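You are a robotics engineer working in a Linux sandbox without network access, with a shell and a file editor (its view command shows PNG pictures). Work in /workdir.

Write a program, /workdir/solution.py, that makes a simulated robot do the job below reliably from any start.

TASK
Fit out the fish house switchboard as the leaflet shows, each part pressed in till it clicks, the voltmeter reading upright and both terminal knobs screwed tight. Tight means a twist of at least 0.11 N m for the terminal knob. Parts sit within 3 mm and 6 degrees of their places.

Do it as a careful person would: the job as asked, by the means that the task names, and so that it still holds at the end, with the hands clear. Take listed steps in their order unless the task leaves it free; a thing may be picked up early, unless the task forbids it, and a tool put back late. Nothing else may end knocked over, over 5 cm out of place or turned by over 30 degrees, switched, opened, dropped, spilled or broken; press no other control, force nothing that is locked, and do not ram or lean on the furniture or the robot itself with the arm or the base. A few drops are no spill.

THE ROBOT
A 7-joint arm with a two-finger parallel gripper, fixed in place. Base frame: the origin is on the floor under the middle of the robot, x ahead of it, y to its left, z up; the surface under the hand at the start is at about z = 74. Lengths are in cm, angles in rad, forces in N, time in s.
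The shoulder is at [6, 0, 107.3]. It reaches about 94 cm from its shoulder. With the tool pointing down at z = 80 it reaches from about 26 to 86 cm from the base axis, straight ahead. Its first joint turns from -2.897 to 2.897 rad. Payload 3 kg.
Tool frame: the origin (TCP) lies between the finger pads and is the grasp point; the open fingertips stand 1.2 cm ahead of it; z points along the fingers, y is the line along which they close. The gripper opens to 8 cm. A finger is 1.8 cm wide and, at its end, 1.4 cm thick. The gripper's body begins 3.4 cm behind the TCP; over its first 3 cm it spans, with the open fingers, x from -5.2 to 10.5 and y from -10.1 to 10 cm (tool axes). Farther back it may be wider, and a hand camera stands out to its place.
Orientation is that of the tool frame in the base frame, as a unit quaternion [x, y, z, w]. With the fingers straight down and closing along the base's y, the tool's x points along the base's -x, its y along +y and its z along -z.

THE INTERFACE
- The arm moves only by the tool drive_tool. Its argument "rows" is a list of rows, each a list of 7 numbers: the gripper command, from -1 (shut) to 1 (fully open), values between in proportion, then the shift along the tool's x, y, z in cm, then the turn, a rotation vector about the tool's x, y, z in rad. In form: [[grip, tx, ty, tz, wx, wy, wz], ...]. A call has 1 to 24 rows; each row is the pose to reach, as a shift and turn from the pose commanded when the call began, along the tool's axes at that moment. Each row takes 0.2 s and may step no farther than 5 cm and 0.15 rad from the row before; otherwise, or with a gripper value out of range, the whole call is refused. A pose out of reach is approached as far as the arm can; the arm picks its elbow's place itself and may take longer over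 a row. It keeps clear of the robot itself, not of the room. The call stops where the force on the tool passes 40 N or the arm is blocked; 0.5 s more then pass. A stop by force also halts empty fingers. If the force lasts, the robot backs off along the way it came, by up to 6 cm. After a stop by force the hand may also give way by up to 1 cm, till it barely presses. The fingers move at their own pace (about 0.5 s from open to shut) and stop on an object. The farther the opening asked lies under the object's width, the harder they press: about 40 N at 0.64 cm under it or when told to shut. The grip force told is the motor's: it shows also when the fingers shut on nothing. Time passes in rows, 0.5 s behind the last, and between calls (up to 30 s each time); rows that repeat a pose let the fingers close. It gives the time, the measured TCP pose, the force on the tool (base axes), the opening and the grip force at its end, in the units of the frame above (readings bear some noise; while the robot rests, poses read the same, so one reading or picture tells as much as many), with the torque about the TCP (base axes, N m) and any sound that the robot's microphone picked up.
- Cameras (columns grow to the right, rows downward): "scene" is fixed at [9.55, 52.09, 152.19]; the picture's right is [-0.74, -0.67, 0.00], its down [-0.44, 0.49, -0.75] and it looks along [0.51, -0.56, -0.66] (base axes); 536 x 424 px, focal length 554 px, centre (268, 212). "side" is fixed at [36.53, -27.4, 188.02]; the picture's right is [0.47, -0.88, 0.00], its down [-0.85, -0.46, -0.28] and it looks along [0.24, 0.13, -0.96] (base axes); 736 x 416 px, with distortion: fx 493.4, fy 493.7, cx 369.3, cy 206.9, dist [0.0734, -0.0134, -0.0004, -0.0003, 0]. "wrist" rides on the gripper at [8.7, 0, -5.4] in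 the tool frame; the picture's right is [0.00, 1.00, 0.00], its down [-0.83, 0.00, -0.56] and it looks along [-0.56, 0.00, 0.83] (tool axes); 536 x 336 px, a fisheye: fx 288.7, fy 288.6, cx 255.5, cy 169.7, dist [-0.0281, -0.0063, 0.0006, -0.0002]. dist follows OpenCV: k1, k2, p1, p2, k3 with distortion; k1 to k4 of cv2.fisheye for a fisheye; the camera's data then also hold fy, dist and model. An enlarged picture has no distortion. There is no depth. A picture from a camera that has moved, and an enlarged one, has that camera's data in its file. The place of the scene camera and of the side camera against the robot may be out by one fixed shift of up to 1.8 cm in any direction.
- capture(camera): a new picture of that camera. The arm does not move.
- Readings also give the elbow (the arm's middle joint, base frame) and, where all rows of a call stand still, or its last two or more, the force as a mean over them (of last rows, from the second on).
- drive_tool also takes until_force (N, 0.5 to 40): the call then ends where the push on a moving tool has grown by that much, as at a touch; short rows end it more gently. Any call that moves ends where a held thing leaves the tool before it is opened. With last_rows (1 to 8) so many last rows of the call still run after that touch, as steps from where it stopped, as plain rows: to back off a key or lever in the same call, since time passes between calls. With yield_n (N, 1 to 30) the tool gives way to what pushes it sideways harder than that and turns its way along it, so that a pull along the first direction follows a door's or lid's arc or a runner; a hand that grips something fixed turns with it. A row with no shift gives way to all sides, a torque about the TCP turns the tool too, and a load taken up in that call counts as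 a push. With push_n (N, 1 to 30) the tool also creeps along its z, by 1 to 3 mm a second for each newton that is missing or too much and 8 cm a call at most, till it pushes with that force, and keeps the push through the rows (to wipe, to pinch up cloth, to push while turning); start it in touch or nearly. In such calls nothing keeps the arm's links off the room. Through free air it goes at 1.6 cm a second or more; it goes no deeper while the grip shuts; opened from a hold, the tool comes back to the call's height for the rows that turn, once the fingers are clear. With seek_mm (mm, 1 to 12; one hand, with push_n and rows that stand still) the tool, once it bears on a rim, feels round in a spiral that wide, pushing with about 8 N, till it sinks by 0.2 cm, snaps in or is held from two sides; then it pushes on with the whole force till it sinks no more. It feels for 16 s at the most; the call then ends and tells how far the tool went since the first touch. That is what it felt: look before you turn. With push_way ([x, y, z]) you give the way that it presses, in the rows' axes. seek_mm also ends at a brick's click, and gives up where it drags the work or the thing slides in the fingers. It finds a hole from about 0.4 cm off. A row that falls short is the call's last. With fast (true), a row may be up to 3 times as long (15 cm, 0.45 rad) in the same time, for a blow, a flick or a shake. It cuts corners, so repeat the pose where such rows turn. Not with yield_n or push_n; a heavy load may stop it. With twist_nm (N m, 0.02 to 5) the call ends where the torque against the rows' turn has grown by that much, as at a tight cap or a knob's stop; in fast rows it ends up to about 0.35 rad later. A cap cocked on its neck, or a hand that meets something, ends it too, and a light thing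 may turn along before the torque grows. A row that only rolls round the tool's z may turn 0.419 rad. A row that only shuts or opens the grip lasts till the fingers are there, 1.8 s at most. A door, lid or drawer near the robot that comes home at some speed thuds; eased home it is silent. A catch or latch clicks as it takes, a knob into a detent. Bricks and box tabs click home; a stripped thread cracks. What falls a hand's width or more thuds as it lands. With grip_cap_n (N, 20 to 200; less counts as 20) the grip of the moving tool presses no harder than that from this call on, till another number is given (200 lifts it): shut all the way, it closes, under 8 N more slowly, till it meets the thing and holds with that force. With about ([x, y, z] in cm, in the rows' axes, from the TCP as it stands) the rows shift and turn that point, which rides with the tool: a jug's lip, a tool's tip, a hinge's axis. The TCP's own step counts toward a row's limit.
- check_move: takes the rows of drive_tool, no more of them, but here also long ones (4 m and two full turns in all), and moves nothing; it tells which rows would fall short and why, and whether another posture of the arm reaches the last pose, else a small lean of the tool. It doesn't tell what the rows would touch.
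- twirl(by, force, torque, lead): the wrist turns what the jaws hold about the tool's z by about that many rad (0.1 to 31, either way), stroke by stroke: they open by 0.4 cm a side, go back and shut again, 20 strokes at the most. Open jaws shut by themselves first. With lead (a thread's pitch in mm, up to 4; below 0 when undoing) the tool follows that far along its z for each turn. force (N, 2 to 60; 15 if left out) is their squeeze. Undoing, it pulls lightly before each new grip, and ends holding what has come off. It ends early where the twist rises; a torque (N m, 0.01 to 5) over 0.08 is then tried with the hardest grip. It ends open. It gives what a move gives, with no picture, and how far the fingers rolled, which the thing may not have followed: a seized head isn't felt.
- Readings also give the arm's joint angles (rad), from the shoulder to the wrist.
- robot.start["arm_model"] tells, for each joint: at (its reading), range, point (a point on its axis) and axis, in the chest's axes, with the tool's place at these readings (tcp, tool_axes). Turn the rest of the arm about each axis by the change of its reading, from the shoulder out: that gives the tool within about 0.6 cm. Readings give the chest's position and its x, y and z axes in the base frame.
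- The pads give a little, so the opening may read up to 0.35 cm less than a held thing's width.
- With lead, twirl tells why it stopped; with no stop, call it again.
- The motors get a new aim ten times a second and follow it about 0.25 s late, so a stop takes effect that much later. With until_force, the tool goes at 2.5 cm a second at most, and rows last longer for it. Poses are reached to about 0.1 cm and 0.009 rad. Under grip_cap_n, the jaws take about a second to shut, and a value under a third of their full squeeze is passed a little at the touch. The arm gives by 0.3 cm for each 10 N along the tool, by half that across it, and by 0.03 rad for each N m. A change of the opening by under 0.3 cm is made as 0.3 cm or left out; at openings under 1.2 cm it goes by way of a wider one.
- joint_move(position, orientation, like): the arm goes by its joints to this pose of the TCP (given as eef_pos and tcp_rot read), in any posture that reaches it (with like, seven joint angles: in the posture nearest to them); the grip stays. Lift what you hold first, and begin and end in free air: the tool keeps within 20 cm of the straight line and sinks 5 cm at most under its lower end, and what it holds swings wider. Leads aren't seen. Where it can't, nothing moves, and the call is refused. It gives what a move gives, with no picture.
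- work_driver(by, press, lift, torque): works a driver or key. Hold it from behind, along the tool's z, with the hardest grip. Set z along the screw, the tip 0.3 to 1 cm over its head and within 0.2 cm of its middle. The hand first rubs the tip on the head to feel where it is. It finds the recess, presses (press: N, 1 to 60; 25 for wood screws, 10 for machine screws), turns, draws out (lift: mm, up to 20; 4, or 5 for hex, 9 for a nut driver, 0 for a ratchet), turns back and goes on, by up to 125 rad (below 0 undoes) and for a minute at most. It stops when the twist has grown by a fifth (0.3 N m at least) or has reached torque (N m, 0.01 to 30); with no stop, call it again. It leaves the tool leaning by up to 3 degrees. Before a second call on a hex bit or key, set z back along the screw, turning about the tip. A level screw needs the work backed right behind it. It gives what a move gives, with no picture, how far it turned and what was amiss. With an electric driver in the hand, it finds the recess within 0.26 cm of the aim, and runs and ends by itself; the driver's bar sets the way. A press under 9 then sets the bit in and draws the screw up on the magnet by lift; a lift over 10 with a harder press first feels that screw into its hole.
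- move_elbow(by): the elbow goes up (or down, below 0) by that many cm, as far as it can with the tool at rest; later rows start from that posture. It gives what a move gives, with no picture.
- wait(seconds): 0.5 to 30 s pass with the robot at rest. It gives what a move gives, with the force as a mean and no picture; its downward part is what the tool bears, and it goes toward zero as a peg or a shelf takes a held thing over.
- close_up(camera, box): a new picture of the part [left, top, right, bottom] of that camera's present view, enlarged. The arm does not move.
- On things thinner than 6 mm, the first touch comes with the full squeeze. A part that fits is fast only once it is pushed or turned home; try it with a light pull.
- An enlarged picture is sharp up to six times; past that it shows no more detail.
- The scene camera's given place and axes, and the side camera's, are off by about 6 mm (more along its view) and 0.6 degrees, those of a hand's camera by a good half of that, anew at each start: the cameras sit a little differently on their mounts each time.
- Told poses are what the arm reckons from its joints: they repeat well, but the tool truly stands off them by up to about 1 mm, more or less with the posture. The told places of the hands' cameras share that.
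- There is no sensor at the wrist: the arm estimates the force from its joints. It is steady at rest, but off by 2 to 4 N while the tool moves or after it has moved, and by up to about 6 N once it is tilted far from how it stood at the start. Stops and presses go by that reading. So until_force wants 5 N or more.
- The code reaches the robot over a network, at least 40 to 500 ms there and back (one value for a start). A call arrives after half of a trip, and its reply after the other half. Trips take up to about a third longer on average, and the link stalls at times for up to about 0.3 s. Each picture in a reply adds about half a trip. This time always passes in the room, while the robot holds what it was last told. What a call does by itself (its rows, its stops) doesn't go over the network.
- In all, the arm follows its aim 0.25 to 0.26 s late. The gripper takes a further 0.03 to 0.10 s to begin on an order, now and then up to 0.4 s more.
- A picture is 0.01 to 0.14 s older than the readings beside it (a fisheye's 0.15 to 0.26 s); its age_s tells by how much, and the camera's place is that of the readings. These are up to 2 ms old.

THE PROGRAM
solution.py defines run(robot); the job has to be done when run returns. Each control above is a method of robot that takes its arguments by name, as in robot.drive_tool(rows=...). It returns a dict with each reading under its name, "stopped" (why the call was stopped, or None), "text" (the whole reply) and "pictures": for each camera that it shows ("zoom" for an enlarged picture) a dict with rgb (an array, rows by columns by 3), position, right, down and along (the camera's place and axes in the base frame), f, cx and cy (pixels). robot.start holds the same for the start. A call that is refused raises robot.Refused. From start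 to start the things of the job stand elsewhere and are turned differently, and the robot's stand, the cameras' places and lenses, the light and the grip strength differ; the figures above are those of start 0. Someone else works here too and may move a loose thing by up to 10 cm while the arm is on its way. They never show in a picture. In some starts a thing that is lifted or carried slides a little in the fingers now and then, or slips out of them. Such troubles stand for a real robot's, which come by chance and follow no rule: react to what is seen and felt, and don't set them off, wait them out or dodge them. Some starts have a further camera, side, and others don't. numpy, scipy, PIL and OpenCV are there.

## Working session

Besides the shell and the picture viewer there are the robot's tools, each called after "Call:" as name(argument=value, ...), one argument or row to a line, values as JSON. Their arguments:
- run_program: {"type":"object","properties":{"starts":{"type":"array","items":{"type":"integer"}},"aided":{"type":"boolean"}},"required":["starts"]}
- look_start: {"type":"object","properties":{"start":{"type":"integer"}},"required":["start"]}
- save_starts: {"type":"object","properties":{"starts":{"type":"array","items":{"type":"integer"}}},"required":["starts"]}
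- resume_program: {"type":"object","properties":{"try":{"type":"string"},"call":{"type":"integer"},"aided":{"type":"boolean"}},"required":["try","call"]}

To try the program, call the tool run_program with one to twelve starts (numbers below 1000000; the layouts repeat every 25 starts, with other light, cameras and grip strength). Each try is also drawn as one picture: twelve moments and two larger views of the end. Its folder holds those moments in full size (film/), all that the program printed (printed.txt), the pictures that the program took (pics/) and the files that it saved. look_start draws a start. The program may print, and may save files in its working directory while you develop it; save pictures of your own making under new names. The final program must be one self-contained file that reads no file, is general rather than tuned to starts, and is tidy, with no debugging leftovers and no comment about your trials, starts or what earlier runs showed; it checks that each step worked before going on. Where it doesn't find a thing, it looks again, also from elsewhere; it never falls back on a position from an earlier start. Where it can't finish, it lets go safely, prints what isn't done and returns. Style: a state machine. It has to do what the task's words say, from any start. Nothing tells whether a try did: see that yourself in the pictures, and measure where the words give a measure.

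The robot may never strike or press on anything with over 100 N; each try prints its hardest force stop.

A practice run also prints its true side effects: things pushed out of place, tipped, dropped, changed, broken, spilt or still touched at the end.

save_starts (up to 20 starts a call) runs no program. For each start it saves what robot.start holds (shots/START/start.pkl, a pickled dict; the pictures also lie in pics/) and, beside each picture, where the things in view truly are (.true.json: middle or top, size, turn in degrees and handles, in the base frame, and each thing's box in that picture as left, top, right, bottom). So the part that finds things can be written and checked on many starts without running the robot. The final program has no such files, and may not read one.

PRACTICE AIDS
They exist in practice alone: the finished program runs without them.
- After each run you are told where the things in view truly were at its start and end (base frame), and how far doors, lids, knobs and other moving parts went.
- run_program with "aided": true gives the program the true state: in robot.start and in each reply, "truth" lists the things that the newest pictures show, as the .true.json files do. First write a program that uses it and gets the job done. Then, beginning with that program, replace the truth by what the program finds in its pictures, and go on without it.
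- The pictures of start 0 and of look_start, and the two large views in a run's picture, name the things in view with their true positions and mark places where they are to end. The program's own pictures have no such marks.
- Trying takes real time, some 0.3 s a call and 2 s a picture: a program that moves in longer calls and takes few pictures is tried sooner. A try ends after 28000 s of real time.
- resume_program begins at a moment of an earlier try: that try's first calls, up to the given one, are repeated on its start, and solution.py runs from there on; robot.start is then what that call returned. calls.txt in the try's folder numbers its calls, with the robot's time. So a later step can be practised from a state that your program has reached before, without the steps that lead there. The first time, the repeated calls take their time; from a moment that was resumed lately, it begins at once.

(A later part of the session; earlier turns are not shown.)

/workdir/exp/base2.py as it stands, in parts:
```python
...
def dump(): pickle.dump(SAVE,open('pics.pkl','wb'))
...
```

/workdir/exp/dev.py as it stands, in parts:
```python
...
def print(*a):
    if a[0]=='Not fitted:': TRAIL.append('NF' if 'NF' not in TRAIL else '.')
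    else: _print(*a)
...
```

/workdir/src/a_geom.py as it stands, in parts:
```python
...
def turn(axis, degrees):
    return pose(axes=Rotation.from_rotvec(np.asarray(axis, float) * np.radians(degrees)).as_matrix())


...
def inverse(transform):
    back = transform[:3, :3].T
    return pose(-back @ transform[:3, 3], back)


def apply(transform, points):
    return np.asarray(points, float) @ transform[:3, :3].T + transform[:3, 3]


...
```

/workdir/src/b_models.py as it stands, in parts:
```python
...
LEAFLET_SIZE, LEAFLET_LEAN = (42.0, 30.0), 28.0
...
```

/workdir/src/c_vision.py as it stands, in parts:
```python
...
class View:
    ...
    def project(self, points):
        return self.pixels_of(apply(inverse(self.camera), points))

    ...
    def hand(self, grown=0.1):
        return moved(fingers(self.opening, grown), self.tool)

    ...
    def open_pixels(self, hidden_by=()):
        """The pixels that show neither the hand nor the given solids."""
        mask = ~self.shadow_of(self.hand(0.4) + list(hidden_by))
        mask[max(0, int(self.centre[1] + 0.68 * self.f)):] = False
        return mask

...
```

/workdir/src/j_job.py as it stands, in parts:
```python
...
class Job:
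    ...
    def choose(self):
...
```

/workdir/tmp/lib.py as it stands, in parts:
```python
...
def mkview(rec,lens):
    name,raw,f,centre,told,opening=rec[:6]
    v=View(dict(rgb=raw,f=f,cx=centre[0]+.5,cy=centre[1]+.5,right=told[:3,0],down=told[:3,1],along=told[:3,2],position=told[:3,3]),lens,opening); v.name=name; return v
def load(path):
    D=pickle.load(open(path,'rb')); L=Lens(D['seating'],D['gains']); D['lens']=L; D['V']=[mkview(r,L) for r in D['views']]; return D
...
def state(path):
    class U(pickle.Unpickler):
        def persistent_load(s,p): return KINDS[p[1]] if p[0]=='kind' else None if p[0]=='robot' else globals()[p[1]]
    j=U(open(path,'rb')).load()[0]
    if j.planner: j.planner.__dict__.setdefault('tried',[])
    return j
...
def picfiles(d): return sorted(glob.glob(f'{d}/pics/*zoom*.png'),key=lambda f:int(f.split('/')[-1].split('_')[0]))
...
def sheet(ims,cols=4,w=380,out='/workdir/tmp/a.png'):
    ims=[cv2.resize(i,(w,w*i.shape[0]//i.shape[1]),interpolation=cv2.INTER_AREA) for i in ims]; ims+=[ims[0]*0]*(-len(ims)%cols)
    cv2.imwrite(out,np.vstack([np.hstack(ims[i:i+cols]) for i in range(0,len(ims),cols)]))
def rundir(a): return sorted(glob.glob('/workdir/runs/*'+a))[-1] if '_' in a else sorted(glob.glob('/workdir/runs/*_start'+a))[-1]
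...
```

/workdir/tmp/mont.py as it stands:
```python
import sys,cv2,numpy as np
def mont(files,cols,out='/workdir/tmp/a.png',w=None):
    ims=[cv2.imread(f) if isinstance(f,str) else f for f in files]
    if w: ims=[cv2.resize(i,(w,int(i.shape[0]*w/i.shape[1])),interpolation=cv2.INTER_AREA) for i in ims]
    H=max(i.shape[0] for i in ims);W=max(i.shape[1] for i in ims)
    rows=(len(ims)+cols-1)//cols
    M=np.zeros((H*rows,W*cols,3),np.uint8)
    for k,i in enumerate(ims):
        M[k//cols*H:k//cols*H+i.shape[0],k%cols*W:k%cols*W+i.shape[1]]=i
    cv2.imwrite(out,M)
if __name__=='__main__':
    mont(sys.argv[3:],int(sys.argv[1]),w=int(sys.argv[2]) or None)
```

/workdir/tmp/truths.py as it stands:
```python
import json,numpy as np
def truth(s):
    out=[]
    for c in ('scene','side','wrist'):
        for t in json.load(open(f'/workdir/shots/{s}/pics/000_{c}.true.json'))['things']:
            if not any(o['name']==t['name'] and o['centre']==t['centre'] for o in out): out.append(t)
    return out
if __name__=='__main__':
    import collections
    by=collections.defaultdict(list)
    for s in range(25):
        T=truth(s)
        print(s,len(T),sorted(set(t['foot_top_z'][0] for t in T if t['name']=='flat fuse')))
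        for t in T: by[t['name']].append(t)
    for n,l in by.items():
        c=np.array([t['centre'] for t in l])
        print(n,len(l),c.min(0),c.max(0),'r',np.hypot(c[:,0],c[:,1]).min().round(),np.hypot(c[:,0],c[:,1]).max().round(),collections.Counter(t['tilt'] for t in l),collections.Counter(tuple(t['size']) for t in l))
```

```bash
cd /workdir && cat tmp/lib.py && cat src/b_models.py
```

```text
import pickle,sys,glob,time,json
sys.path.insert(0,'/workdir/tmp')
from mont import mont
from truths import truth
for f in sorted(glob.glob('/workdir/src/*.py')): exec(compile(open(f).read(),f,'exec'))
np.set_printoptions(precision=2,suppress=True,linewidth=200)
PAL={'wood':(90,130,170),'red':(0,0,255),'orange':(0,128,255),'yellow':(0,255,255),'green':(0,200,0),'blue':(255,0,0),'dark':(0,0,0),'pale':(255,255,255)}
def toneimg(t): return (t@np.array([PAL[k] for k in TONES])).astype(np.uint8)
def draw(view,solids,T,im=None,col=(0,255,0),sp=0.1):
    im=view.raw[:,:,::-1].copy() if im is None else im
    P,_,_=outline(solids,apply(inverse(T),view.eye),sp)
    for q in view.project(apply(T,P)):
        if np.abs(q).max()<2000: cv2.circle(im,tuple((q*16).astype(int)),8,col,-1,cv2.LINE_AA,4)
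    return im
def mkview(rec,lens):
    name,raw,f,centre,told,opening=rec[:6]
    v=View(dict(rgb=raw,f=f,cx=centre[0]+.5,cy=centre[1]+.5,right=told[:3,0],down=told[:3,1],along=told[:3,2],position=told[:3,3]),lens,opening); v.name=name; return v
def load(path):
    D=pickle.load(open(path,'rb')); L=Lens(D['seating'],D['gains']); D['lens']=L; D['V']=[mkview(r,L) for r in D['views']]; return D
def loadrun(d,name='survey.pkl'):
    D=pickle.load(open(f'{d}/{name}','rb')); L=Lens(D['seating'],D['gains']); D['lens']=L
    files=sorted(glob.glob(f'{d}/pics/*zoom*.png'),key=lambda f:int(f.split('/')[-1].split('_')[0])); assert len(files)==len(D['views']),(len(files),len(D['views']))
    D['V']=[mkview((r[0],cv2.imread(f)[:,:,::-1].copy(),*r[2:]),L) for r,f in zip(D['views'],files)]
    D['room']=Room(D['board'],D['leaflet'],D['rack']); return D
class Rb: Refused=Exception
def state(path):
    class U(pickle.Unpickler):
        def persistent_load(s,p): return KINDS[p[1]] if p[0]=='kind' else None if p[0]=='robot' else globals()[p[1]]
    j=U(open(path,'rb')).load()[0]
    if j.planner: j.planner.__dict__.setdefault('tried',[])
    return j
def state_at(d,call,kind='choose'):
    return state([f for f in sorted(glob.glob(d+'/st_*'+kind+'.pkl')) if int(f.split('st_')[-1][:4])<=call][-1])
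def picfiles(d): return sorted(glob.glob(f'{d}/pics/*zoom*.png'),key=lambda f:int(f.split('/')[-1].split('_')[0]))
def runview(d,n):
    V=pickle.load(open(d+'/views.pkl','rb')); r=V[n]; F=picfiles(d)
    return mkview((r[0],cv2.imread(F[n+len(F)-len(V)])[:,:,::-1].copy(),*r[2:6]),Lens(r[6],r[7]))
def sheet(ims,cols=4,w=380,out='/workdir/tmp/a.png'):
    ims=[cv2.resize(i,(w,w*i.shape[0]//i.shape[1]),interpolation=cv2.INTER_AREA) for i in ims]; ims+=[ims[0]*0]*(-len(ims)%cols)
    cv2.imwrite(out,np.vstack([np.hstack(ims[i:i+cols]) for i in range(0,len(ims),cols)]))
def rundir(a): return sorted(glob.glob('/workdir/runs/*'+a))[-1] if '_' in a else sorted(glob.glob('/workdir/runs/*_start'+a))[-1]
import os
_F=int(os.environ.get('FIRST',0)); STEPS[:]=STEPS[_F:]+STEPS[:_F]
# ---------------------------------------------------------------- the things

# The board's frame lies in the middle of its top, x to the right and y up as its print reads.
BOARD_SIZE, BOARD_HEIGHT = (30.0, 19.0), 4.2
COLUMNS, ROUND_ROW, RELAY_ROW, ROCKER_ROW = (-11.5, -5.8, -0.1), 5.8, 0.0, -6.0
FUSE_BLOCK = (9.3, -3.0)
FUSE_SLOTS = [(FUSE_BLOCK[0] + dx, FUSE_BLOCK[1] + dy) for dy in (2.6, 0, -2.6) for dx in (-1.25, 1.25)]
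FUSE_COLOURS = ("red", "yellow", "blue", "red", "yellow", "blue")
STUDS = {"red": (6.8, 6.2), "dark": (11.8, 6.2)}
RIM_HEIGHT, SOCKET_HEIGHT, STUD_FOOT, STUD_TOP = 0.2, 1.4, 0.8, 1.7
ROUND_HOLES = [(x, ROUND_ROW) for x in COLUMNS] + [(COLUMNS[2], RELAY_ROW)]
ROCKER_HOLES = [(x, ROCKER_ROW) for x in COLUMNS]
FOUR = [(a, b) for a in (-1, 1) for b in (-1, 1)]


def board_solids():
    solids = [box((0, 0), BOARD_SIZE, -BOARD_HEIGHT, 0, "grey")]
    solids += [box((side * 16.1, 0), (2.2, 3.0), -BOARD_HEIGHT, 0.7 - BOARD_HEIGHT, "any") for side in (-1, 1)]
    solids += [lathe(at, [(2.0, 0), (2.0, RIM_HEIGHT)], "dark") for at in ROUND_HOLES]
    solids += [box(at, (2.9, 3.9), 0, RIM_HEIGHT, "dark") for at in ROCKER_HOLES]
    for x in COLUMNS[:2]:
        solids.append(box((x, RELAY_ROW), (3.4, 3.4), 0, SOCKET_HEIGHT, "slate"))
        solids += [patch((x + 0.8 * a, RELAY_ROW + 0.8 * b), (0.97, 0.38), SOCKET_HEIGHT, "recess") for a, b in FOUR]
    solids += [box(FUSE_BLOCK, (5.0, 7.8), 0, 0.38, "dark"), box(FUSE_BLOCK, (5.0, 7.8), 0.38, SOCKET_HEIGHT, "white")]
    for (x, y), colour in zip(FUSE_SLOTS, FUSE_COLOURS):
        solids.append(patch((x, y), (1.7, 0.33), SOCKET_HEIGHT, "recess"))
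        solids.append(patch((x + np.sign(x - FUSE_BLOCK[0]) * 2.75, y), (1.6, 1.2), 0, colour + " print"))
    for colour, at in STUDS.items():
        solids.append(lathe(at, [(1.09, 0), (1.09, STUD_FOOT - 0.1), (0.99, STUD_FOOT)], colour))
        solids.append(patch(at, 1.2, STUD_FOOT, "brass"))
        solids.append(lathe(at, [(0.3, STUD_FOOT), (0.3, STUD_TOP)], "any", 12))
    return solids


BOARD = board_solids()

# The rack's frame lies in the middle of its top.
RACK_SIZE, RACK_HEIGHT = (12.8, 7.2), 1.8
RACK_SLOTS = [(x, y) for y in (-1.8, 1.8) for x in (-4.2, 0, 4.2)]
RACK = ([box((0, 0), RACK_SIZE, -RACK_HEIGHT, 0, "timber")]
        + [patch(at, (1.64, 0.17), 0, "slit") for at in RACK_SLOTS])

# The leaflet's frame lies in the middle of its foot, on the bench, y pointing away from its reader.
LEAFLET_SIZE, LEAFLET_LEAN = (42.0, 30.0), 28.0
LEAFLET = [box((0, LEAFLET_SIZE[1] / 2), LEAFLET_SIZE, -0.3, 0, "paper").moved(turn(X, 90 - LEAFLET_LEAN))]
LEAFLET_FOOT = ([box((0, 6), (LEAFLET_SIZE[0], 12), -0.3, 0, "paper").moved(turn(X, 90 - LEAFLET_LEAN))]
                + [box((0, -1.5), (LEAFLET_SIZE[0] + 6, 3), -0.1, 0, "bench")]
                + [box((side * 22.5, 3), (3, 6), -0.1, 0, "bench") for side in (-1, 1)])
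EASEL = [box((0, (y + 15) / 2), (LEAFLET_SIZE[0], 15 - y), 0, 1.88 * y, "any") for y in (3, 6, 9, 12)]

# The board is screwed to the middle of its bench. The walls and the shelf keep to these bounds round it.
BENCH_HALF = (68.0, 40.0)
WALLS = [box((0, 60), (400, 40), -80, 100, "any"), box((88, 0), (40, 400), -80, 100, "any"),
         box((0, 51), (400, 40), 31, 100, "any")]


@dataclass(frozen=True, eq=False)
class Grip:
    """A way to hold a part: the line along which the jaws close, the spot, the width there, and if it bears a push."""
    axis: np.ndarray
    height: float
    width: float
    firm: bool = True


@dataclass(eq=False)
class Kind:
    """A sort of part. Its frame lies in the face that it is seated on, z pointing out of the board.

    It looks the same after a turn of `repeat` degrees. Over its seat, it begins to go in at the height
    `entry` and then sinks freely down to the height `catch`.
    """
    name: str
    family: str
    colour: str
    solids: list
    grips: list
    lying: list
    repeat: int
    entry: float
    catch: float
    points: np.ndarray = field(init=False)
    rests: list = field(init=False)

    def __post_init__(self):
        self.points = np.vstack([solid.points for solid in self.solids if not solid.is_print])
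        self.middle = (self.points.min(0) + self.points.max(0)) / 2
        self.radius = np.linalg.norm(self.points - self.middle, axis=1).max()
        self.depth = -self.points[:, 2].min()
        self.top = self.points[:, 2].max()
        self.hull = [box(self.middle[:2], np.ptp(self.points, axis=0)[:2], -self.depth, self.top, "any")]
        self.is_round = self.family in ("round", "knob")
        self.rests = [self.settled(attitude) for attitude in [np.eye(4)] + self.lying]

    def settled(self, attitude):
        """The pose in which the part, turned like that, rests on z = 0 with its middle over the origin."""
        shift = -apply(attitude, self.middle)
        shift[2] = -apply(attitude, self.points)[:, 2].min()
        return pose(shift) @ attitude


def blade(at, width, length, thickness):
    half, tip = width / 2, 0.12
    outline = [(-half, 0), (-half, tip - length), (tip - half, -length),
               (half - tip, -length), (half, tip - length), (half, 0)]
    return prism(outline, -thickness / 2, thickness / 2, "metal").moved(pose((*at, 0)) @ turn(X, 90))


def all_round(height, width):
    return [Grip(turn(Z, angle)[:3, 0], height, width) for angle in range(0, 180, 15)]


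UPSIDE_DOWN = turn(X, 180)


def fuse(colour):
    solids = [box((0, 0), (1.85, 0.46), 0, 1.02, colour, 0.04), box((0, 0), (1.9, 0.5), 1.02, 1.23, colour, 0.04)]
    solids += [blade((side * 0.465, 0), 0.52, 0.65, 0.065) for side in (-1, 1)]
    return Kind(colour + " fuse", "fuse", colour, solids, [Grip(X, 1.0, 1.88, False), Grip(Y, 0.55, 0.48)],
                [turn(X, 89), turn(Y, 90), UPSIDE_DOWN], 180, 0.65, 0.38)


def relay():
    solids = [box((0, 0), (2.8, 2.8), 0, 2.5, "ivory", 0.12)]
    solids += [blade((0.8 * a, 0.8 * b), 0.63, 1.1, 0.08) for a, b in FOUR]
    solids += [patch((0, side * 1.05), (2.5, 0.2), 2.5, "ink") for side in (-1, 1)]
    grips = [Grip(axis, height, 2.8, firm) for axis in (X, Y) for height, firm in ((1.3, True), (2.1, False))]
    return Kind("relay", "relay", "pale", solids, grips, [turn(Y, 90), turn(X, 90), UPSIDE_DOWN], 180, 1.1, 0.5)


def rocker(colour):
    solids = [box((0, 0), (2.0, 3.02), -1.98, 0, "dark", 0.17), box((0, 0), (2.44, 3.47), 0, 0.9, colour, 0.1)]
    for side in (-1, 1):
        wedge = [(0, 0.9), (side * 1.34, 0.9), (side * 1.34, 1.29), (0, 1.05)]
        solids.append(prism(wedge, -0.96, 0.96, colour).moved(turn(Z, 90) @ turn(X, 90)))
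    return Kind(colour + " rocker", "rocker", colour, solids, [Grip(X, 0.5, 2.44), Grip(Y, 0.5, 3.47)],
                [turn(Y, 82.8), turn(X, 82.8), UPSIDE_DOWN], 180, 2.0, 0.7)


def round_part(name, colour, head_paint, face, repeat):
    solids = [lathe((0, 0), [(1.23, -2.6), (1.41, -2.42), (1.41, 0)], "dark"),
              lathe((0, 0), [(1.8, 0), (1.8, 0.88), (1.68, 1.0)], head_paint)] + face
    lying = [turn(Y, 81.1)] + ([UPSIDE_DOWN] if name != "lamp" else [])
    return Kind(name, "round", colour, solids, all_round(0.5, 3.6), lying, repeat, 2.6, 0.15)


def dial():
    pivot = pose((0, -0.19, 0))
    marks = [patch((0, 0), 3.0, 1.0, "white"),
             prism([(-0.11, -1.18), (0.11, -1.18), (0.21, -0.37), (-0.21, -0.37)], 1.004, 1.008, "ink")]
    marks += [patch((0, 1.22), (0.08, 0.27), 1.004, "ink").moved(pivot @ turn(Z, a)) for a in (-61, -30, 0, 30, 61)]
    return marks + [patch((0, 0.58), (0.09, 1.16), 1.008, "red print").moved(pivot @ turn(Z, 69))]


def knob(colour):
    solids = [lathe((0, 0), [(0.985, 0), (0.985, 1.58), (0.81, 1.79)], colour)]
    name = "red knob" if colour == "red" else "black knob"
    return Kind(name, "knob", colour, solids, all_round(0.85, 2.0), [turn(Y, 90), UPSIDE_DOWN], 0, 0.9, 0.58)


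FUSES = {colour: fuse(colour) for colour in ("red", "yellow", "blue")}
ROCKERS = {colour: rocker(colour) for colour in ("green", "blue", "red")}
KNOBS = {colour: knob(colour) for colour in STUDS}
RELAY = relay()
COVER = Kind("fuse cover", "cover", "pale",
             [box((0, 0), (5.66, 8.45), 0, 2.4, "clear", 0.05), patch((0, 0), (2.8, 1.0), 2.4, "white")],
             [Grip(X, 1.35, 5.66)], [turn(Y, 90), turn(X, 90), UPSIDE_DOWN], 180, 0.8, 0.15)
VOLTMETER = round_part("voltmeter", "pale", "chrome", dial(), 360)
CHARGER = round_part("USB charger", "blue", "blue",
                     [patch((0, side * 0.45), (1.27, 0.48), 1.0, "ink") for side in (-1, 1)], 180)
OUTLET = round_part("power outlet", "dark", "dark",
                    [patch((0, 0), 2.39, 1.0, "metal"), patch((0, 0), 2.08, 1.004, "dark"),
                     patch((0, 0), 0.5, 1.008, "brass")], 0)
LAMP = round_part("lamp", "orange", "orange",
                  [lathe((0, 0), [(1.5 * np.cos(a), 1.0 + 1.12 * np.sin(a)) for a in np.radians([0, 20, 40, 60, 78])],
                         "orange", 24)], 0)

# The leaflet's steps in their order: each part with its place on the board.
STEPS = ([(FUSES[colour], pose((*at, SOCKET_HEIGHT))) for at, colour in zip(FUSE_SLOTS, FUSE_COLOURS)]
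         + [(COVER, pose((*FUSE_BLOCK, 0.6)))]
         + [(KNOBS[colour], pose((*at, STUD_FOOT))) for colour, at in STUDS.items()]
         + [(kind, pose((*at, RIM_HEIGHT))) for kind, at in zip((VOLTMETER, CHARGER, OUTLET, LAMP), ROUND_HOLES)]
         + [(RELAY, pose((x, RELAY_ROW, SOCKET_HEIGHT))) for x in COLUMNS[:2]]
         + [(kind, pose((*at, RIM_HEIGHT))) for kind, at in zip(ROCKERS.values(), ROCKER_HOLES)])
KINDS = list(dict.fromkeys(kind for kind, _ in STEPS))

# The hand, in the tool's frame.
FULL_OPENING, TIP, PAD_HALF, LONGEST_SLIDE = 8.0, 1.2, 0.9, 2.0
CAMERA_MOUNT = pose((8.66, 0, -5.32)) @ turn(Y, -34.16) @ turn(Z, 90)
HAND_BODY = [box((0, 0), (4.0, 20.2), -6.5, -3.4, "any"), box((0, 0), (6.2, 20.4), -12.0, -6.5, "any"),
             box((-4.0, 0), (2.5, 3.6), -9.8, -4.6, "any"), box((0, 0), (9.0, 9.0), -26.0, -12.0, "any"),
             box((0, 0), (2.7, 2.7), -2.6, -0.15, "any").moved(CAMERA_MOUNT),
             box((0, 0), (8.0, 1.8), -0.8, 0.8, "any").moved(pose((5.8, 0, -9.0)) @ turn(Y, -30))]


def fingers(opening, grown=0.0):
    solids = []
    for side in (-1, 1):
        for inner, outer, half, back, front in ((0, 1.45, PAD_HALF, -0.9, TIP), (0.7, 2.7, 1.05, -3.4, -0.9)):
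            solids.append(box((0, side * (opening + inner + outer) / 2), np.add((2 * half, outer - inner), 2 * grown),
                              back - grown, front + grown, "any"))
    return solids
```

```bash
cd /workdir/tmp && cat > leaf.py <<'E'
from lib import *
S=14
def mosaic(d):
    j=state(sorted(glob.glob(d+'/st_*choose.pkl'))[0]); L=j.room.leaflet@turn(X,90-LEAFLET_LEAN)
    xs,ys=np.meshgrid(np.linspace(-21,21,42*S),np.linspace(30,0,30*S))
    P=apply(L,np.stack([xs,ys,0*xs],-1).reshape(-1,3)); best=np.zeros(len(P)); out=np.zeros((len(P),3),np.uint8)
    V=pickle.load(open(d+'/views.pkl','rb')); F=picfiles(d)
    for n,r in enumerate(V):
        if r[2]>700: continue
        v=mkview((r[0],cv2.imread(F[n+len(F)-len(V)])[:,:,::-1].copy(),*r[2:6]),j.hand.lens)
        loc=apply(inverse(v.camera),P); q=v.project(P).astype(np.float32)
        ok=(loc[:,2]>1)&(q.min(1)>2)&(q.max(1)<533)
        if ok.sum()<1000: continue
        op=ndimage.binary_erosion(v.open_pixels(),iterations=6); qi=np.clip(q,0,535).astype(int); ok&=op[qi[:,1],qi[:,0]]&(v.raw[qi[:,1],qi[:,0]].sum(1)>0)
        ray=v.eye-P; dist=np.linalg.norm(ray,axis=1); res=v.f/dist*np.sqrt(np.clip(ray@L[:3,2]/dist,0,1))*ok
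        col=cv2.remap(v.raw,q.reshape(30*S,42*S,2),None,cv2.INTER_CUBIC).reshape(-1,3)
        up=res>best*1.15; out[up]=col[up]; best[up]=res[up]
    return out.reshape(30*S,42*S,3)[:,:,::-1],np.median(best)
ims=[]
for k in range(25):
    d=rundir('040_start%d'%(100+k)) if k<12 else rundir('042_start%d'%(100+k)) if k<24 else rundir('035_start49')
    im,res=mosaic(d); ims.append(im); print(k,round(res,1),end='; ')
pickle.dump(ims,open('leaf.pkl','wb'))
sheet(ims,5,390)
E
OMP_NUM_THREADS=1 python leaf.py
```

```text
0 6.2; 1 6.5; 2 5.7; 3 6.2; 4 6.1; 5 6.1; 6 6.1; 7 7.2; 8 6.0; 9 9.8; 10 7.1; 11 6.4; 12 6.7; 13 5.9; 14 6.4; 15 5.8; 16 7.5; 17 6.2; 18 6.4; 19 5.7; 20 6.5; 21 6.6; 22 6.3; 23 5.9; 24 5.8; 
```

View /workdir/tmp/a.png

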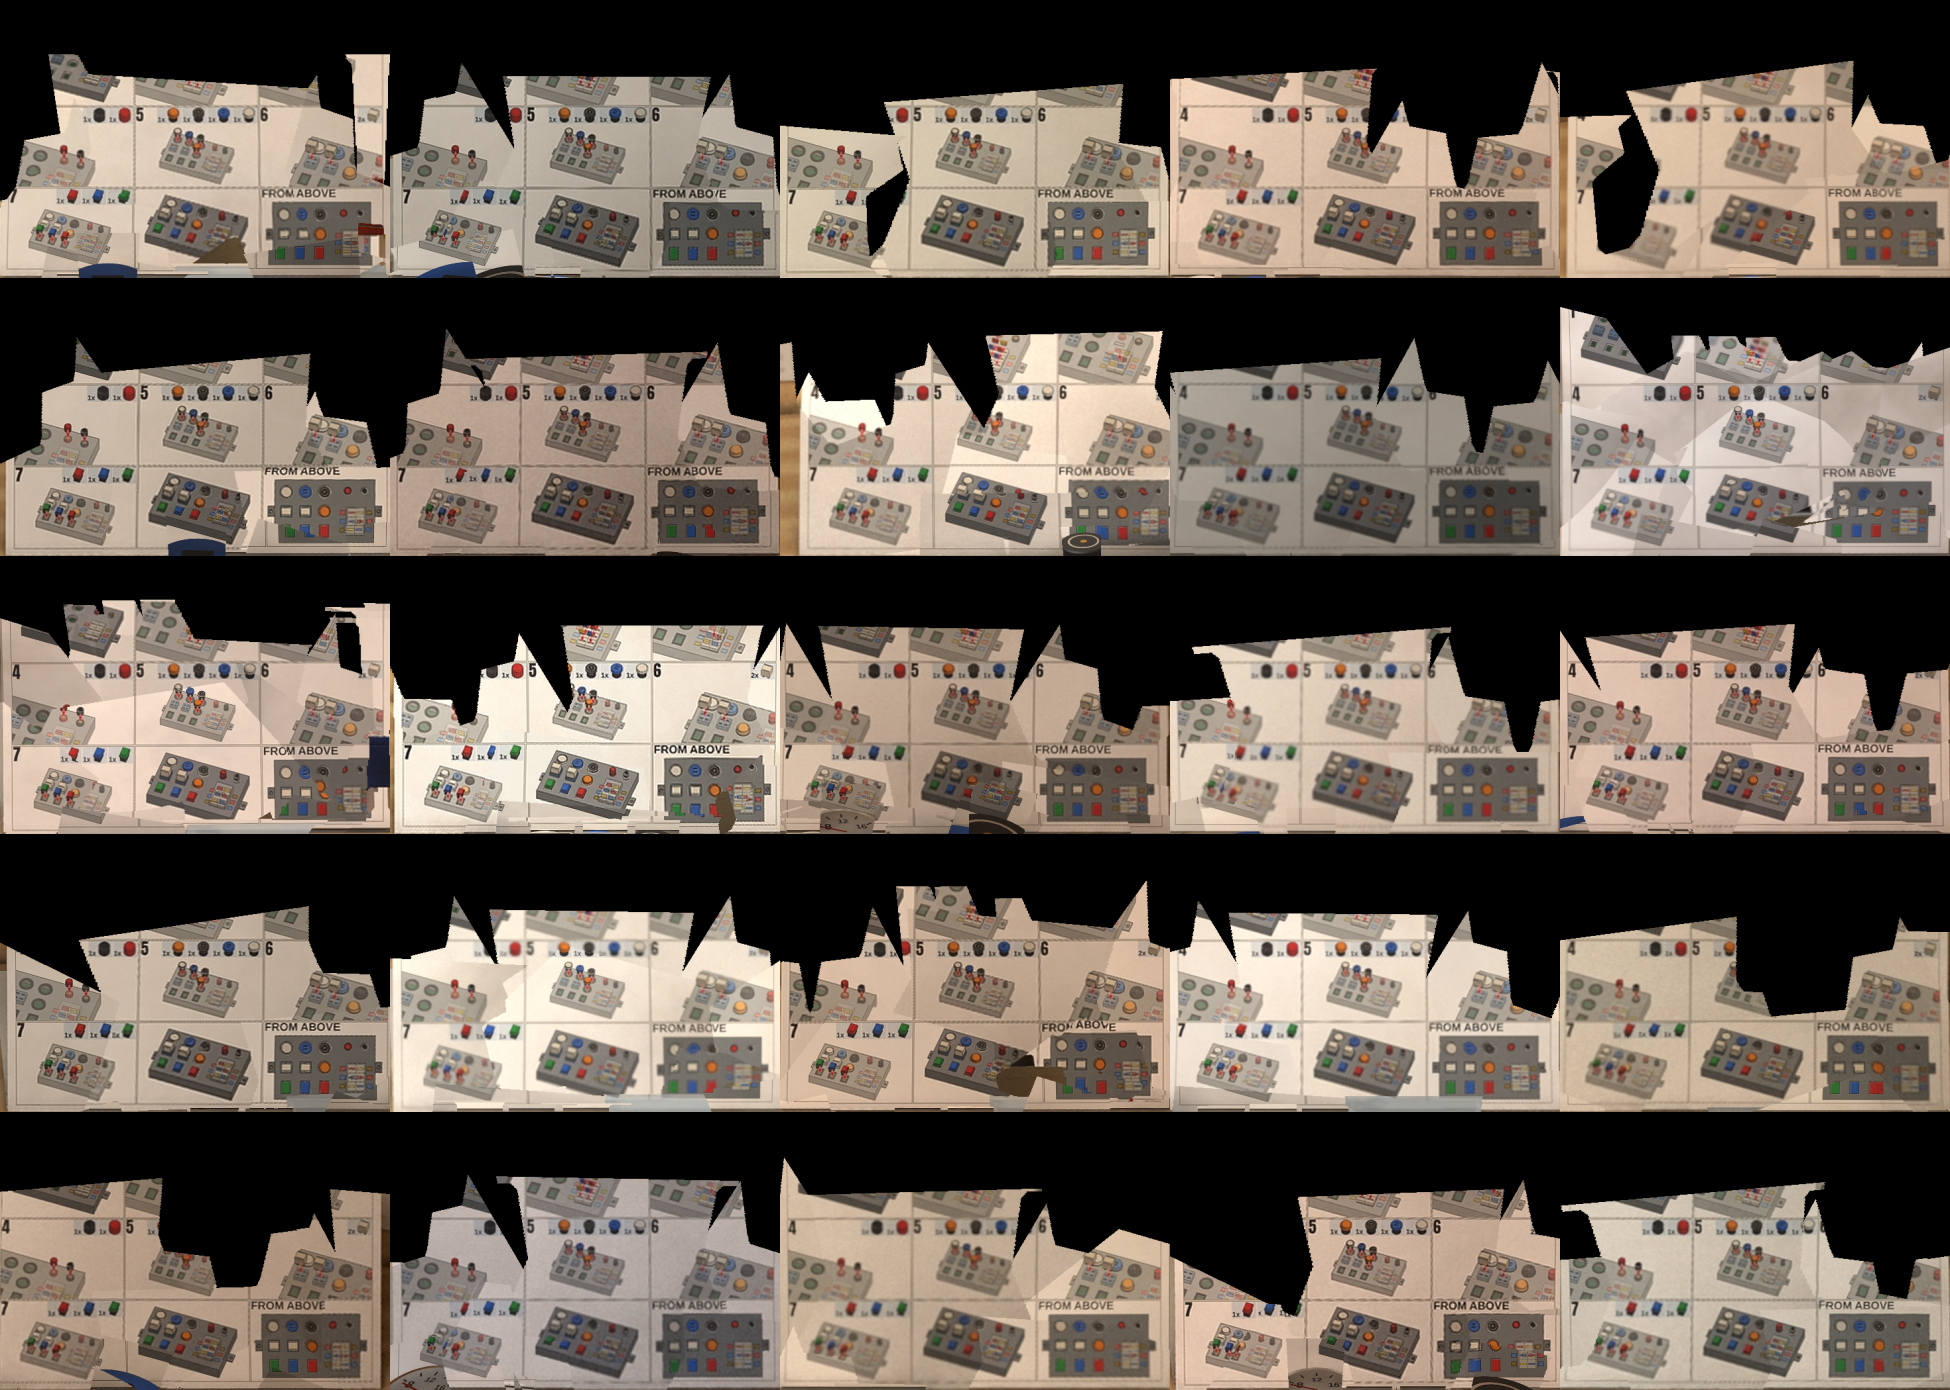

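```bash
cd /workdir/tmp && cat > lab.py <<'E'
from lib import *
ims=[]
for k in range(25):
    d=rundir('040_start%d'%(100+k)) if k<12 else rundir('042_start%d'%(100+k)) if k<24 else rundir('035_start49')
    j=state(sorted(glob.glob(d+'/st_*choose.pkl'))[0])
    V=pickle.load(open(d+'/views.pkl','rb')); F=picfiles(d)
    xs,ys=np.meshgrid(np.linspace(3.5,15,184),np.linspace(2,-8,160))
    P=apply(j.room.board,np.stack([xs,ys,0*xs],-1).reshape(-1,3))
    n=len(V)-1; n=2
    r=V[n]; v=mkview((r[0],cv2.imread(F[n+len(F)-len(V)])[:,:,::-1].copy(),*r[2:6]),j.hand.lens)
    ims.append(cv2.remap(v.raw,v.project(P).astype(np.float32).reshape(160,184,2),None,cv2.INTER_CUBIC)[:,:,::-1])
sheet(ims,9,150)
E
OMP_NUM_THREADS=1 python lab.py
```

```text
(no output)
```

View /workdir/tmp/a.png

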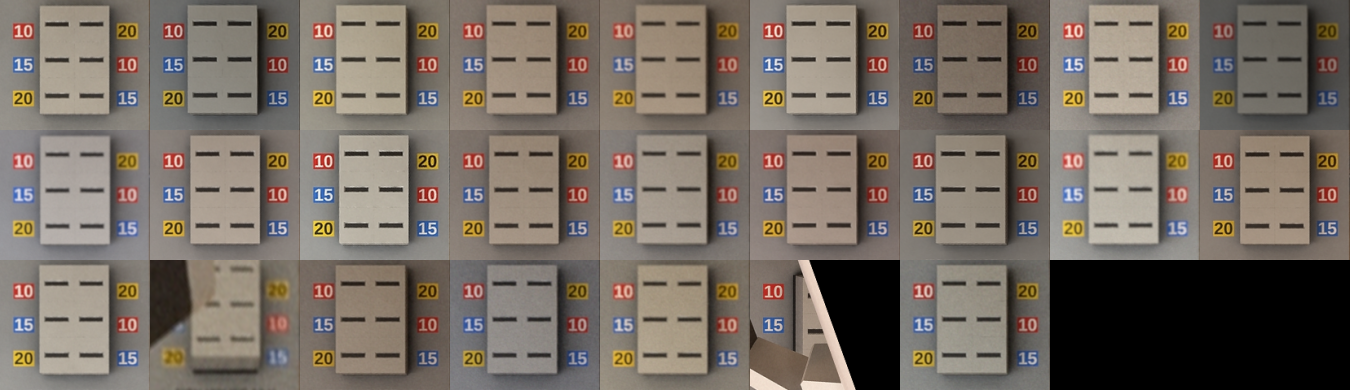

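```bash
cd /workdir && cat src/c_vision.py && sed -n 1,201p src/a_geom.py | grep -n "^def \|^class \|    def " 
```

```text
# ---------------------------------------------------------------- colours

WOOD = np.array([170.0, 128.0, 84.0])

# Clusters of colour, once the bench is balanced to WOOD: the middle and the spread of
# log(red / green), log(green / blue) and log(green).
CLUSTERS = [
    ("wood", (0.27, 0.39, 4.85), (0.04, 0.05, 0.28)),
    ("wood", (0.32, 0.44, 4.45), (0.05, 0.06, 0.25)),
    ("red", (1.25, 0.30, 3.90), (0.28, 0.16, 0.40)),
    ("orange", (0.60, 1.25, 4.65), (0.09, 0.42, 0.45)),
    ("yellow", (0.26, 1.45, 5.00), (0.07, 0.38, 0.35)),
    ("green", (-0.65, 0.72, 4.75), (0.32, 0.20, 0.50)),
    ("blue", (-0.40, -0.44, 4.55), (0.20, 0.15, 0.45)),
    ("dark", (0.10, 0.07, 3.80), (0.08, 0.08, 0.40)),
    ("dark", (0.23, 0.26, 3.60), (0.08, 0.11, 0.35)),
    ("pale", (0.07, 0.08, 5.05), (0.06, 0.07, 0.38)),
    ("pale", (0.16, 0.21, 4.95), (0.05, 0.06, 0.32)),
]
TONES = list(dict.fromkeys(name for name, _, _ in CLUSTERS))

# How well each tone speaks for a paint, from -1 (also for all that are left out) to 1.
SHOWS = {
    "red": {"red": 1, "dark": -0.3, "orange": -0.3},
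    "orange": {"orange": 1, "red": 0, "wood": -0.6},
    "yellow": {"yellow": 1, "wood": -0.6},
    "green": {"green": 1, "dark": -0.2},
    "blue": {"blue": 1, "dark": -0.3},
    "dark": {"dark": 1, "pale": -0.2, "wood": -0.7},
    "ink": {"dark": 1, "pale": -0.5, "wood": -0.2},
    "slit": {"dark": 1, "wood": 0},
    "recess": {"dark": 1, "pale": 0, "blue": 0},
    "grey": {"pale": 1, "dark": 0.5},
    "white": {"pale": 1, "dark": -0.5, "wood": -0.6},
    "clear": {"pale": 1, "dark": 0, "wood": -0.6},
    "ivory": {"pale": 1, "wood": -0.15},
    "slate": {"blue": 1, "pale": 0, "dark": 0},
    "metal": {"pale": 1, "dark": 0.2, "wood": -0.1},
    "chrome": {"pale": 0.3, "dark": 0.2, "wood": 0, "orange": -0.5},
    "brass": {"yellow": 1, "orange": 1, "wood": 0.3, "pale": 0},
    "timber": {"wood": 0},
    "bench": {tone: 0 for tone in TONES} | {"wood": 1, "pale": -1},
    "paper": {tone: 0.3 for tone in TONES} | {"pale": 1, "wood": -1},
    "any": {tone: 0 for tone in TONES},
}
SHOWS |= {colour + " print": {colour: 1, "pale": 0, "dark": 0, "wood": 0} for colour in ("red", "yellow", "blue")}
EVIDENCE = {paint: np.array([tones.get(tone, -1) for tone in TONES], np.float32) for paint, tones in SHOWS.items()}


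def tones_of(rgb):
    """Each tone's share of every pixel."""
    logs = np.log(rgb + 8.0, dtype=np.float32)
    traits = np.stack([logs[..., 0] - logs[..., 1], logs[..., 1] - logs[..., 2], logs[..., 1]], -1)
    shares = np.zeros((*rgb.shape[:-1], len(TONES)), np.float32)
    for tone, middle, spread in CLUSTERS:
        off = (((traits - np.float32(middle)) / np.float32(spread)) ** 2).sum(-1)
        shares[..., TONES.index(tone)] += (1 + off / 12) ** -7.5 / np.prod(spread)
    return shares / (shares.sum(-1, keepdims=True) + 1e-30)


def bench_balance(rgb):
    """The gains that bring the bench in this picture to WOOD."""
    pixels = rgb.reshape(-1, 3)[::7].astype(float) + 1
    warm = pixels[(pixels[:, 0] > 1.35 * pixels[:, 2]) & (pixels[:, 1] > 50)]
    return WOOD / np.median(warm if len(warm) > 100 else pixels, 0)


# ---------------------------------------------------------------- pictures

@dataclass
class Lens:
    """What is learnt about the wrist camera: how it truly sits on its mount, and its colour gains."""
    seating: np.ndarray = field(default_factory=lambda: np.eye(4))
    gains: np.ndarray = field(default_factory=lambda: np.ones(3))


class View:
    """An enlarged wrist picture with its camera."""

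    def __init__(self, picture, lens, opening):
        self.raw, self.lens, self.opening = picture["rgb"], lens, opening
        self.f, self.centre = picture["f"], np.array([picture["cx"], picture["cy"]]) - 0.5
        axes = Rotation.from_matrix(np.c_[picture["right"], picture["down"], picture["along"]]).as_matrix()
        self.told = pose(picture["position"], axes)
        self.tool = self.told @ inverse(CAMERA_MOUNT)
        self.shape = self.raw.shape[:2]

    @property
    def camera(self):
        return self.told @ self.lens.seating

    @property
    def eye(self):
        return self.camera[:3, 3]

    @cached_property
    def balanced(self):
        """The picture with the bench brought to WOOD. Overexposed red is told from the other two colours."""
        rgb = self.raw.astype(np.float32) * np.float32(self.lens.gains)
        likely = rgb[..., 1] * np.clip(rgb[..., 1] / (rgb[..., 2] + 1), 1, 1.45) ** 0.65
        rgb[..., 0] = np.maximum(rgb[..., 0], likely * (self.raw[..., 0] > 246))
        sample = rgb[::8, ::8]
        wood = tones_of(sample)[..., 0] > 0.8
        return rgb * np.float32(np.clip(WOOD[1] / np.median(sample[wood, 1]), 0.7, 1.4) if wood.mean() > 0.25 else 1)

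    def colours(self, blur=0.7):
        return cv2.GaussianBlur(self.balanced, (0, 0), blur)

    def pixels_of(self, seen):
        """Pixels of points that are given in the camera's frame."""
        return seen[..., :2] / np.maximum(seen[..., 2:], 0.5) * self.f + self.centre

    def project(self, points):
        return self.pixels_of(apply(inverse(self.camera), points))

    def on_level(self, pixels, height):
        rays = np.c_[(np.atleast_2d(pixels) - self.centre) / self.f, np.ones(len(np.atleast_2d(pixels)))]
        rays = rays @ self.camera[:3, :3].T
        return self.eye + rays * ((height - self.eye[2]) / np.minimum(rays[:, 2], -1e-3))[:, None]

    def hand(self, grown=0.1):
        return moved(fingers(self.opening, grown), self.tool)

    def shadow_of(self, solids):
        """The pixels that the solids cover."""
        mask = np.zeros(self.shape, np.uint8)
        for solid in solids:
            if not solid.is_print:
                fill(mask, self.project(solid.points), 1)
        return mask > 0

    def open_pixels(self, hidden_by=()):
        """The pixels that show neither the hand nor the given solids."""
        mask = ~self.shadow_of(self.hand(0.4) + list(hidden_by))
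        mask[max(0, int(self.centre[1] + 0.68 * self.f)):] = False
        return mask

    def flatten(self, middle, half, step, hidden_by=()):
        """The colours as they lie on the level plane round a point (rows along y), and where they show."""
        offsets = (np.arange(2 * int(half / step) + 1) - int(half / step)) * step
        points = middle + np.stack([*np.meshgrid(offsets, offsets), np.zeros((len(offsets),) * 2)], -1)
        where = self.project(points).astype(np.float32)
        blur = max(0.5, 0.35 * step * self.f / np.linalg.norm(middle - self.eye))
        rgb = cv2.remap(self.colours(blur), where, None, cv2.INTER_LINEAR)
        return rgb, cv2.remap(self.open_pixels(hidden_by).astype(np.uint8), where, None, cv2.INTER_NEAREST)

    def flat_tones(self, middle, half, step, hidden_by=()):
        rgb, shown = self.flatten(middle, half, step, hidden_by)
        return tones_of(rgb) * shown[..., None]


def fill(canvas, pixels, value):
    corners = cv2.convexHull(np.round(np.clip(pixels, -2e4, 2e4) * 8).astype(np.int32))
    cv2.fillConvexPoly(canvas, corners, value, shift=3)


def back_to_front(solids, eye):
    """The order in which to paint solids that are stacked along their frame's z."""
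    order = sorted(range(len(solids)), key=lambda i: -abs(solids[i].middle[2] - eye[2]))
    return [i for i in order if not solids[i].is_print or solids[i].normals[-1] @ eye > solids[i].offsets[-1]]


# ---------------------------------------------------------------- rough search

@dataclass
class Match:
    score: float
    share: float
    pose: np.ndarray


def search(view, solids, attitudes, middle, reach, step, hidden_by=()):
    """Slides each attitude of a shape over the level plane round a point.

    An attitude is the shape's pose with that point's x and y taken as zero. Returns the best match
    of each, scored by the colours and edges that speak for it and by their share of the whole.
    """
    corners = np.vstack([solid.points for solid in solids])
    starts = np.cumsum([0] + [len(solid.points) for solid in solids])
    under, farthest = pose((middle[0], middle[1], 0)), 3 * np.linalg.norm(corners, axis=1).max()
    flat = []
    for attitude in attitudes:
        rays = apply(under @ attitude, corners) - view.eye
        spots = view.eye + rays * ((middle[2] - view.eye[2]) / np.minimum(rays[:, 2:], -1e-3)) - middle
        flat.append(np.clip(spots[:, :2], -farthest, farthest) / step)
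    size, slide = int(np.abs(flat).max()) + 2, int(reach / step)
    rgb, shown = view.flatten(middle, (size + slide + 0.5) * step, step, hidden_by)
    tones, root = tones_of(rgb) * shown[..., None], np.sqrt(rgb + 20)
    slopes = np.linalg.norm(np.concatenate(np.gradient(root, axis=(0, 1)), 2), axis=2) / root.mean(2)
    edges = 2 * (np.minimum(slopes / 0.05, 1) - 0.35) * cv2.erode(shown, np.ones((3, 3), np.uint8))
    paints = list(dict.fromkeys(solid.paint for solid in solids))
    evidence = [np.ascontiguousarray(tones @ EVIDENCE[paint]) for paint in paints]
    matches = []
    for attitude, pixels in zip(attitudes, flat):
        stencil = np.zeros((2 * size + 1,) * 2, np.uint8)
        for i in back_to_front(solids, apply(inverse(under @ attitude), view.eye)):
            fill(stencil, pixels[starts[i]:starts[i + 1]] + size, paints.index(solids[i].paint) + 1)
        borders = cv2.morphologyEx(stencil, cv2.MORPH_GRADIENT, cv2.getStructuringElement(cv2.MORPH_CROSS, (3, 3))) > 0
        scores, whole = cv2.matchTemplate(edges, borders.astype(np.float32), cv2.TM_CCORR), borders.sum() + 1
        for k, paint in enumerate(paints):
            mask = (stencil == k + 1).astype(np.float32)
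            scores += cv2.matchTemplate(evidence[k], mask, cv2.TM_CCORR)
            whole += mask.sum() * EVIDENCE[paint].max()
        _, best, _, where = cv2.minMaxLoc(scores)
        shift = (np.array(where) - len(scores) // 2) * step
        matches.append(Match(best * step ** 2, best / whole, pose((*shift, 0)) @ under @ attitude))
    return matches


def best_of(matches):
    return max(matches, key=lambda match: match.score)


# ---------------------------------------------------------------- fine fit to edges

def outline(solids, eye, spacing, blockers=()):
    """Points on the edges that show from the eye, with outward normals and the paint inside them."""
    points, normals, owners = [], [], []
    for k, solid in enumerate(solids):
        facing = solid.normals @ eye > solid.offsets
        edges = solid.edges
        edges = edges[:len(edges) * facing[-1]] if solid.is_print else edges[facing[edges[:, 2]] != facing[edges[:, 3]]]
        first, run = solid.points[edges[:, 0]], solid.points[edges[:, 1]] - solid.points[edges[:, 0]]
        lengths = np.linalg.norm(run, axis=1)
        if lengths.sum() < spacing:
            continue
        marks = np.arange(spacing / 2, lengths.sum(), spacing)
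        edge = np.searchsorted(np.cumsum(lengths), marks)
        left = np.cumsum(lengths)[edge] - marks
        keep = np.minimum(left, lengths[edge] - left) >= solid.fillet
        edge, left = edge[keep], left[keep]
        out = unit(np.cross(run[edge], first[edge] - eye))
        out *= np.sign(((first[edge] - solid.middle) * out).sum(1))[:, None]
        corner = sum(np.abs((out * solid.normals[edges[edge, side]]).sum(1)) for side in (2, 3)) - 1
        points.append(first[edge] + run[edge] * (1 - left / lengths[edge])[:, None])
        normals.append(np.c_[out, solid.fillet * corner])
        owners.append(np.full(len(edge), k))
    if not points:
        return np.zeros((0, 3)), np.zeros((0, 3)), np.zeros(0, str)
    points, normals, owners = np.vstack(points), np.vstack(normals), np.concatenate(owners)
    normals, rounding = normals[:, :3], normals[:, 3:]
    everything = list(solids) + list(blockers)
    paints = np.array([solid.paint for solid in solids] + ["any"] * len(blockers) + ["nothing"])
    inside, _ = cast(everything, eye, unit(points - 0.015 * normals - eye))
    outside, behind = cast(everything, eye, unit(points + 0.04 * normals - eye))
    covered = (paints[outside] == "any") & (behind < np.linalg.norm(points - eye, axis=1) + 0.5)
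    keep = (inside == owners) & (paints[outside] != paints[owners]) & (paints[owners] != "any") & ~covered
    return (points - normals * rounding)[keep], normals[keep], paints[owners[keep]]


def find_edges(colours, pixels, normals, paints, reach):
    """For each point, how far along its normal the likeliest edge lies, and how clear it is (0 to 1)."""
    steps = np.arange(-reach - 3, reach + 3.5)
    line = pixels[:, None] + steps[None, :, None] * normals[:, None]
    aside = normals[:, None, ::-1] * (-1.5, 1.5)
    profile = sum(cv2.remap(colours, (line + k * aside).astype(np.float32), None, cv2.INTER_LINEAR,
                            borderMode=cv2.BORDER_REPLICATE) for k in (-1, 0, 1)) / 3
    root = np.sqrt(profile + 20)
    slope = np.linalg.norm(root[:, 2:] - root[:, :-2], axis=2) / root[:, 1:-1].mean(2)
    fits = (tones_of(profile) * np.array([EVIDENCE[paint] for paint in paints])[:, None]).sum(2)
    drop = np.clip(fits[:, :-6] - fits[:, 6:], -0.2, 1)
    before, here, after = slope[:, 1:-3], slope[:, 2:-2], slope[:, 3:-1]
    steps = steps[3:-3]
    merit = np.minimum(here, 0.5) * (0.3 + drop) * np.exp(-0.5 * (steps / reach) ** 2)
    merit *= (here >= before) & (here >= after)
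    rows, k = np.arange(len(pixels)), merit.argmax(1)
    a, b, c = before[rows, k], here[rows, k], after[rows, k]
    offsets = steps[k] + np.clip(0.5 * (a - c) / np.minimum(a - 2 * b + c, -1e-6), -0.5, 0.5)
    return offsets, np.clip((b - 0.015) / 0.06, 0, 1) * (merit[rows, k] > 0)


@dataclass
class Fit:
    values: np.ndarray
    support: float
    length: float
    doubt: np.ndarray


def align(solids, views, place, spread, reach, spacing=0.1, blockers=lambda view: ()):
    """Lays a shape's edges on those of the pictures.

    place(values, view) gives the shape's pose in a view's camera; the values start at zero and are
    expected to stay within their spread. The fit tells what share of the outline found an edge, how
    long that outline is and how uncertain each value remains.
    """
    spread = np.asarray(spread, float)
    values = np.zeros(len(spread))
    pictures = [view.colours() for view in views]
    in_front = [moved(view.hand() + list(blockers(view)), inverse(view.camera)) for view in views]
    support, length, doubt = 0.0, 0.0, spread
    for stage in np.geomspace(reach, 0.04, 3 + int(np.log2(reach / 0.04))):
        slopes, misses, weights, grains = [], [], [], []
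        for view, colours, front in zip(views, pictures, in_front):
            seen = place(values, view)
            points, normals, paints = outline(solids, inverse(seen)[:3, 3], spacing, moved(front, inverse(seen)))
            ahead = apply(seen, points)
            pixels = view.pixels_of(ahead)
            shown = ((pixels > 3) & (pixels < np.array(view.shape[::-1]) - 4)).all(1) & (ahead[:, 2] > 2)
            shown &= ahead[:, 1] < 0.7 * ahead[:, 2]
            if shown.sum() < 3:
                continue
            points, normals, paints, pixels = points[shown], normals[shown], paints[shown], pixels[shown]
            normals = unit(view.pixels_of(apply(seen, points + 0.01 * normals)) - pixels)
            grain = np.median(ahead[shown, 2]) / view.f
            offsets, clearness = find_edges(colours, pixels, normals, paints, max(2, round(stage / grain)))
            shifts = [view.pixels_of(apply(place(values + 1e-5 * one, view), points)) - pixels
                      for one in np.eye(len(values))]
            slopes.append((np.array(shifts) * normals).sum(2).T * grain / 1e-5)
            misses.append(offsets * grain)
            weights.append(clearness)
            grains.append(np.full(len(offsets), max(0.6 * grain, 0.012)))
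        if not slopes:
            return Fit(values, 0.0, 0.0, spread)
        slopes, misses, weights, grains = (np.concatenate(part) for part in (slopes, misses, weights, grains))
        change = np.zeros(len(values))
        for _ in range(6):
            trust = weights * spacing / (2 * grains) ** 2
            trust = trust / (1 + ((misses - slopes @ change) / np.maximum(grains, stage / 3)) ** 2)
            normal = slopes.T @ (slopes * trust[:, None]) + np.diag(spread ** -2)
            change = np.linalg.solve(normal, slopes.T @ (trust * misses) - values / spread ** 2)
        values = values + change
        support = np.mean(weights * (np.abs(misses - slopes @ change) < 2.5 * grains))
        length, doubt = len(misses) * spacing, np.sqrt(np.diag(np.linalg.inv(normal)))
    return Fit(values, support, length, doubt)


def about(guess, middle, values):
    """The guess, shifted and turned about a point of it along the base's axes."""
    pivot = pose(apply(guess, middle))
    return pivot @ nudge(values) @ inverse(pivot) @ guess


def refine(solids, views, guess, spread, reach, middle=(0, 0, 0), **options):
    """The pose near the guess that fits the pictures best, and the fit."""
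    fit = align(solids, views, lambda values, view: inverse(view.camera) @ about(guess, middle, values),
                spread, reach, **options)
    return about(guess, middle, fit.values), fit


def on_a_level(shift, degrees, height=0.03):
    """The spread of a pose that is free only to slide and turn on what it rests on."""
    return [shift, shift, height, 0.002, 0.002, np.radians(degrees)]


23:def pose(place=(0, 0, 0), axes=None):
31:def poses_from(places, axes):
37:def turn(axis, degrees):
41:def nudge(six):
46:def as_six(transform):
50:def inverse(transform):
55:def apply(transform, points):
59:def raised(transform, by):
63:def unit(vectors):
67:def heading(vector):
71:def wrapped(degrees):
75:def angle_between(a, b):
81:class Solid:
84:    def __init__(self, rings, paint, fillet=0.0):
108:    def moved(self, transform, paint=None):
116:    def hit(self, origin, rays):
129:def prism(outline, low, high, paint, fillet=0.0):
134:def box(at, size, low, high, paint, fillet=0.0):
138:def lathe(at, profile, paint, corners=32):
145:def patch(at, size, height, paint):
152:def moved(solids, transform, paint=None):
156:def cast(solids, origin, rays):
166:class Blocks:
169:    def __init__(self, solids, grown=0.0):
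176:    def gaps(self, poses, halves):
192:    def gaps_to(self, others, frames):
196:    def lowest(self, frames):
```

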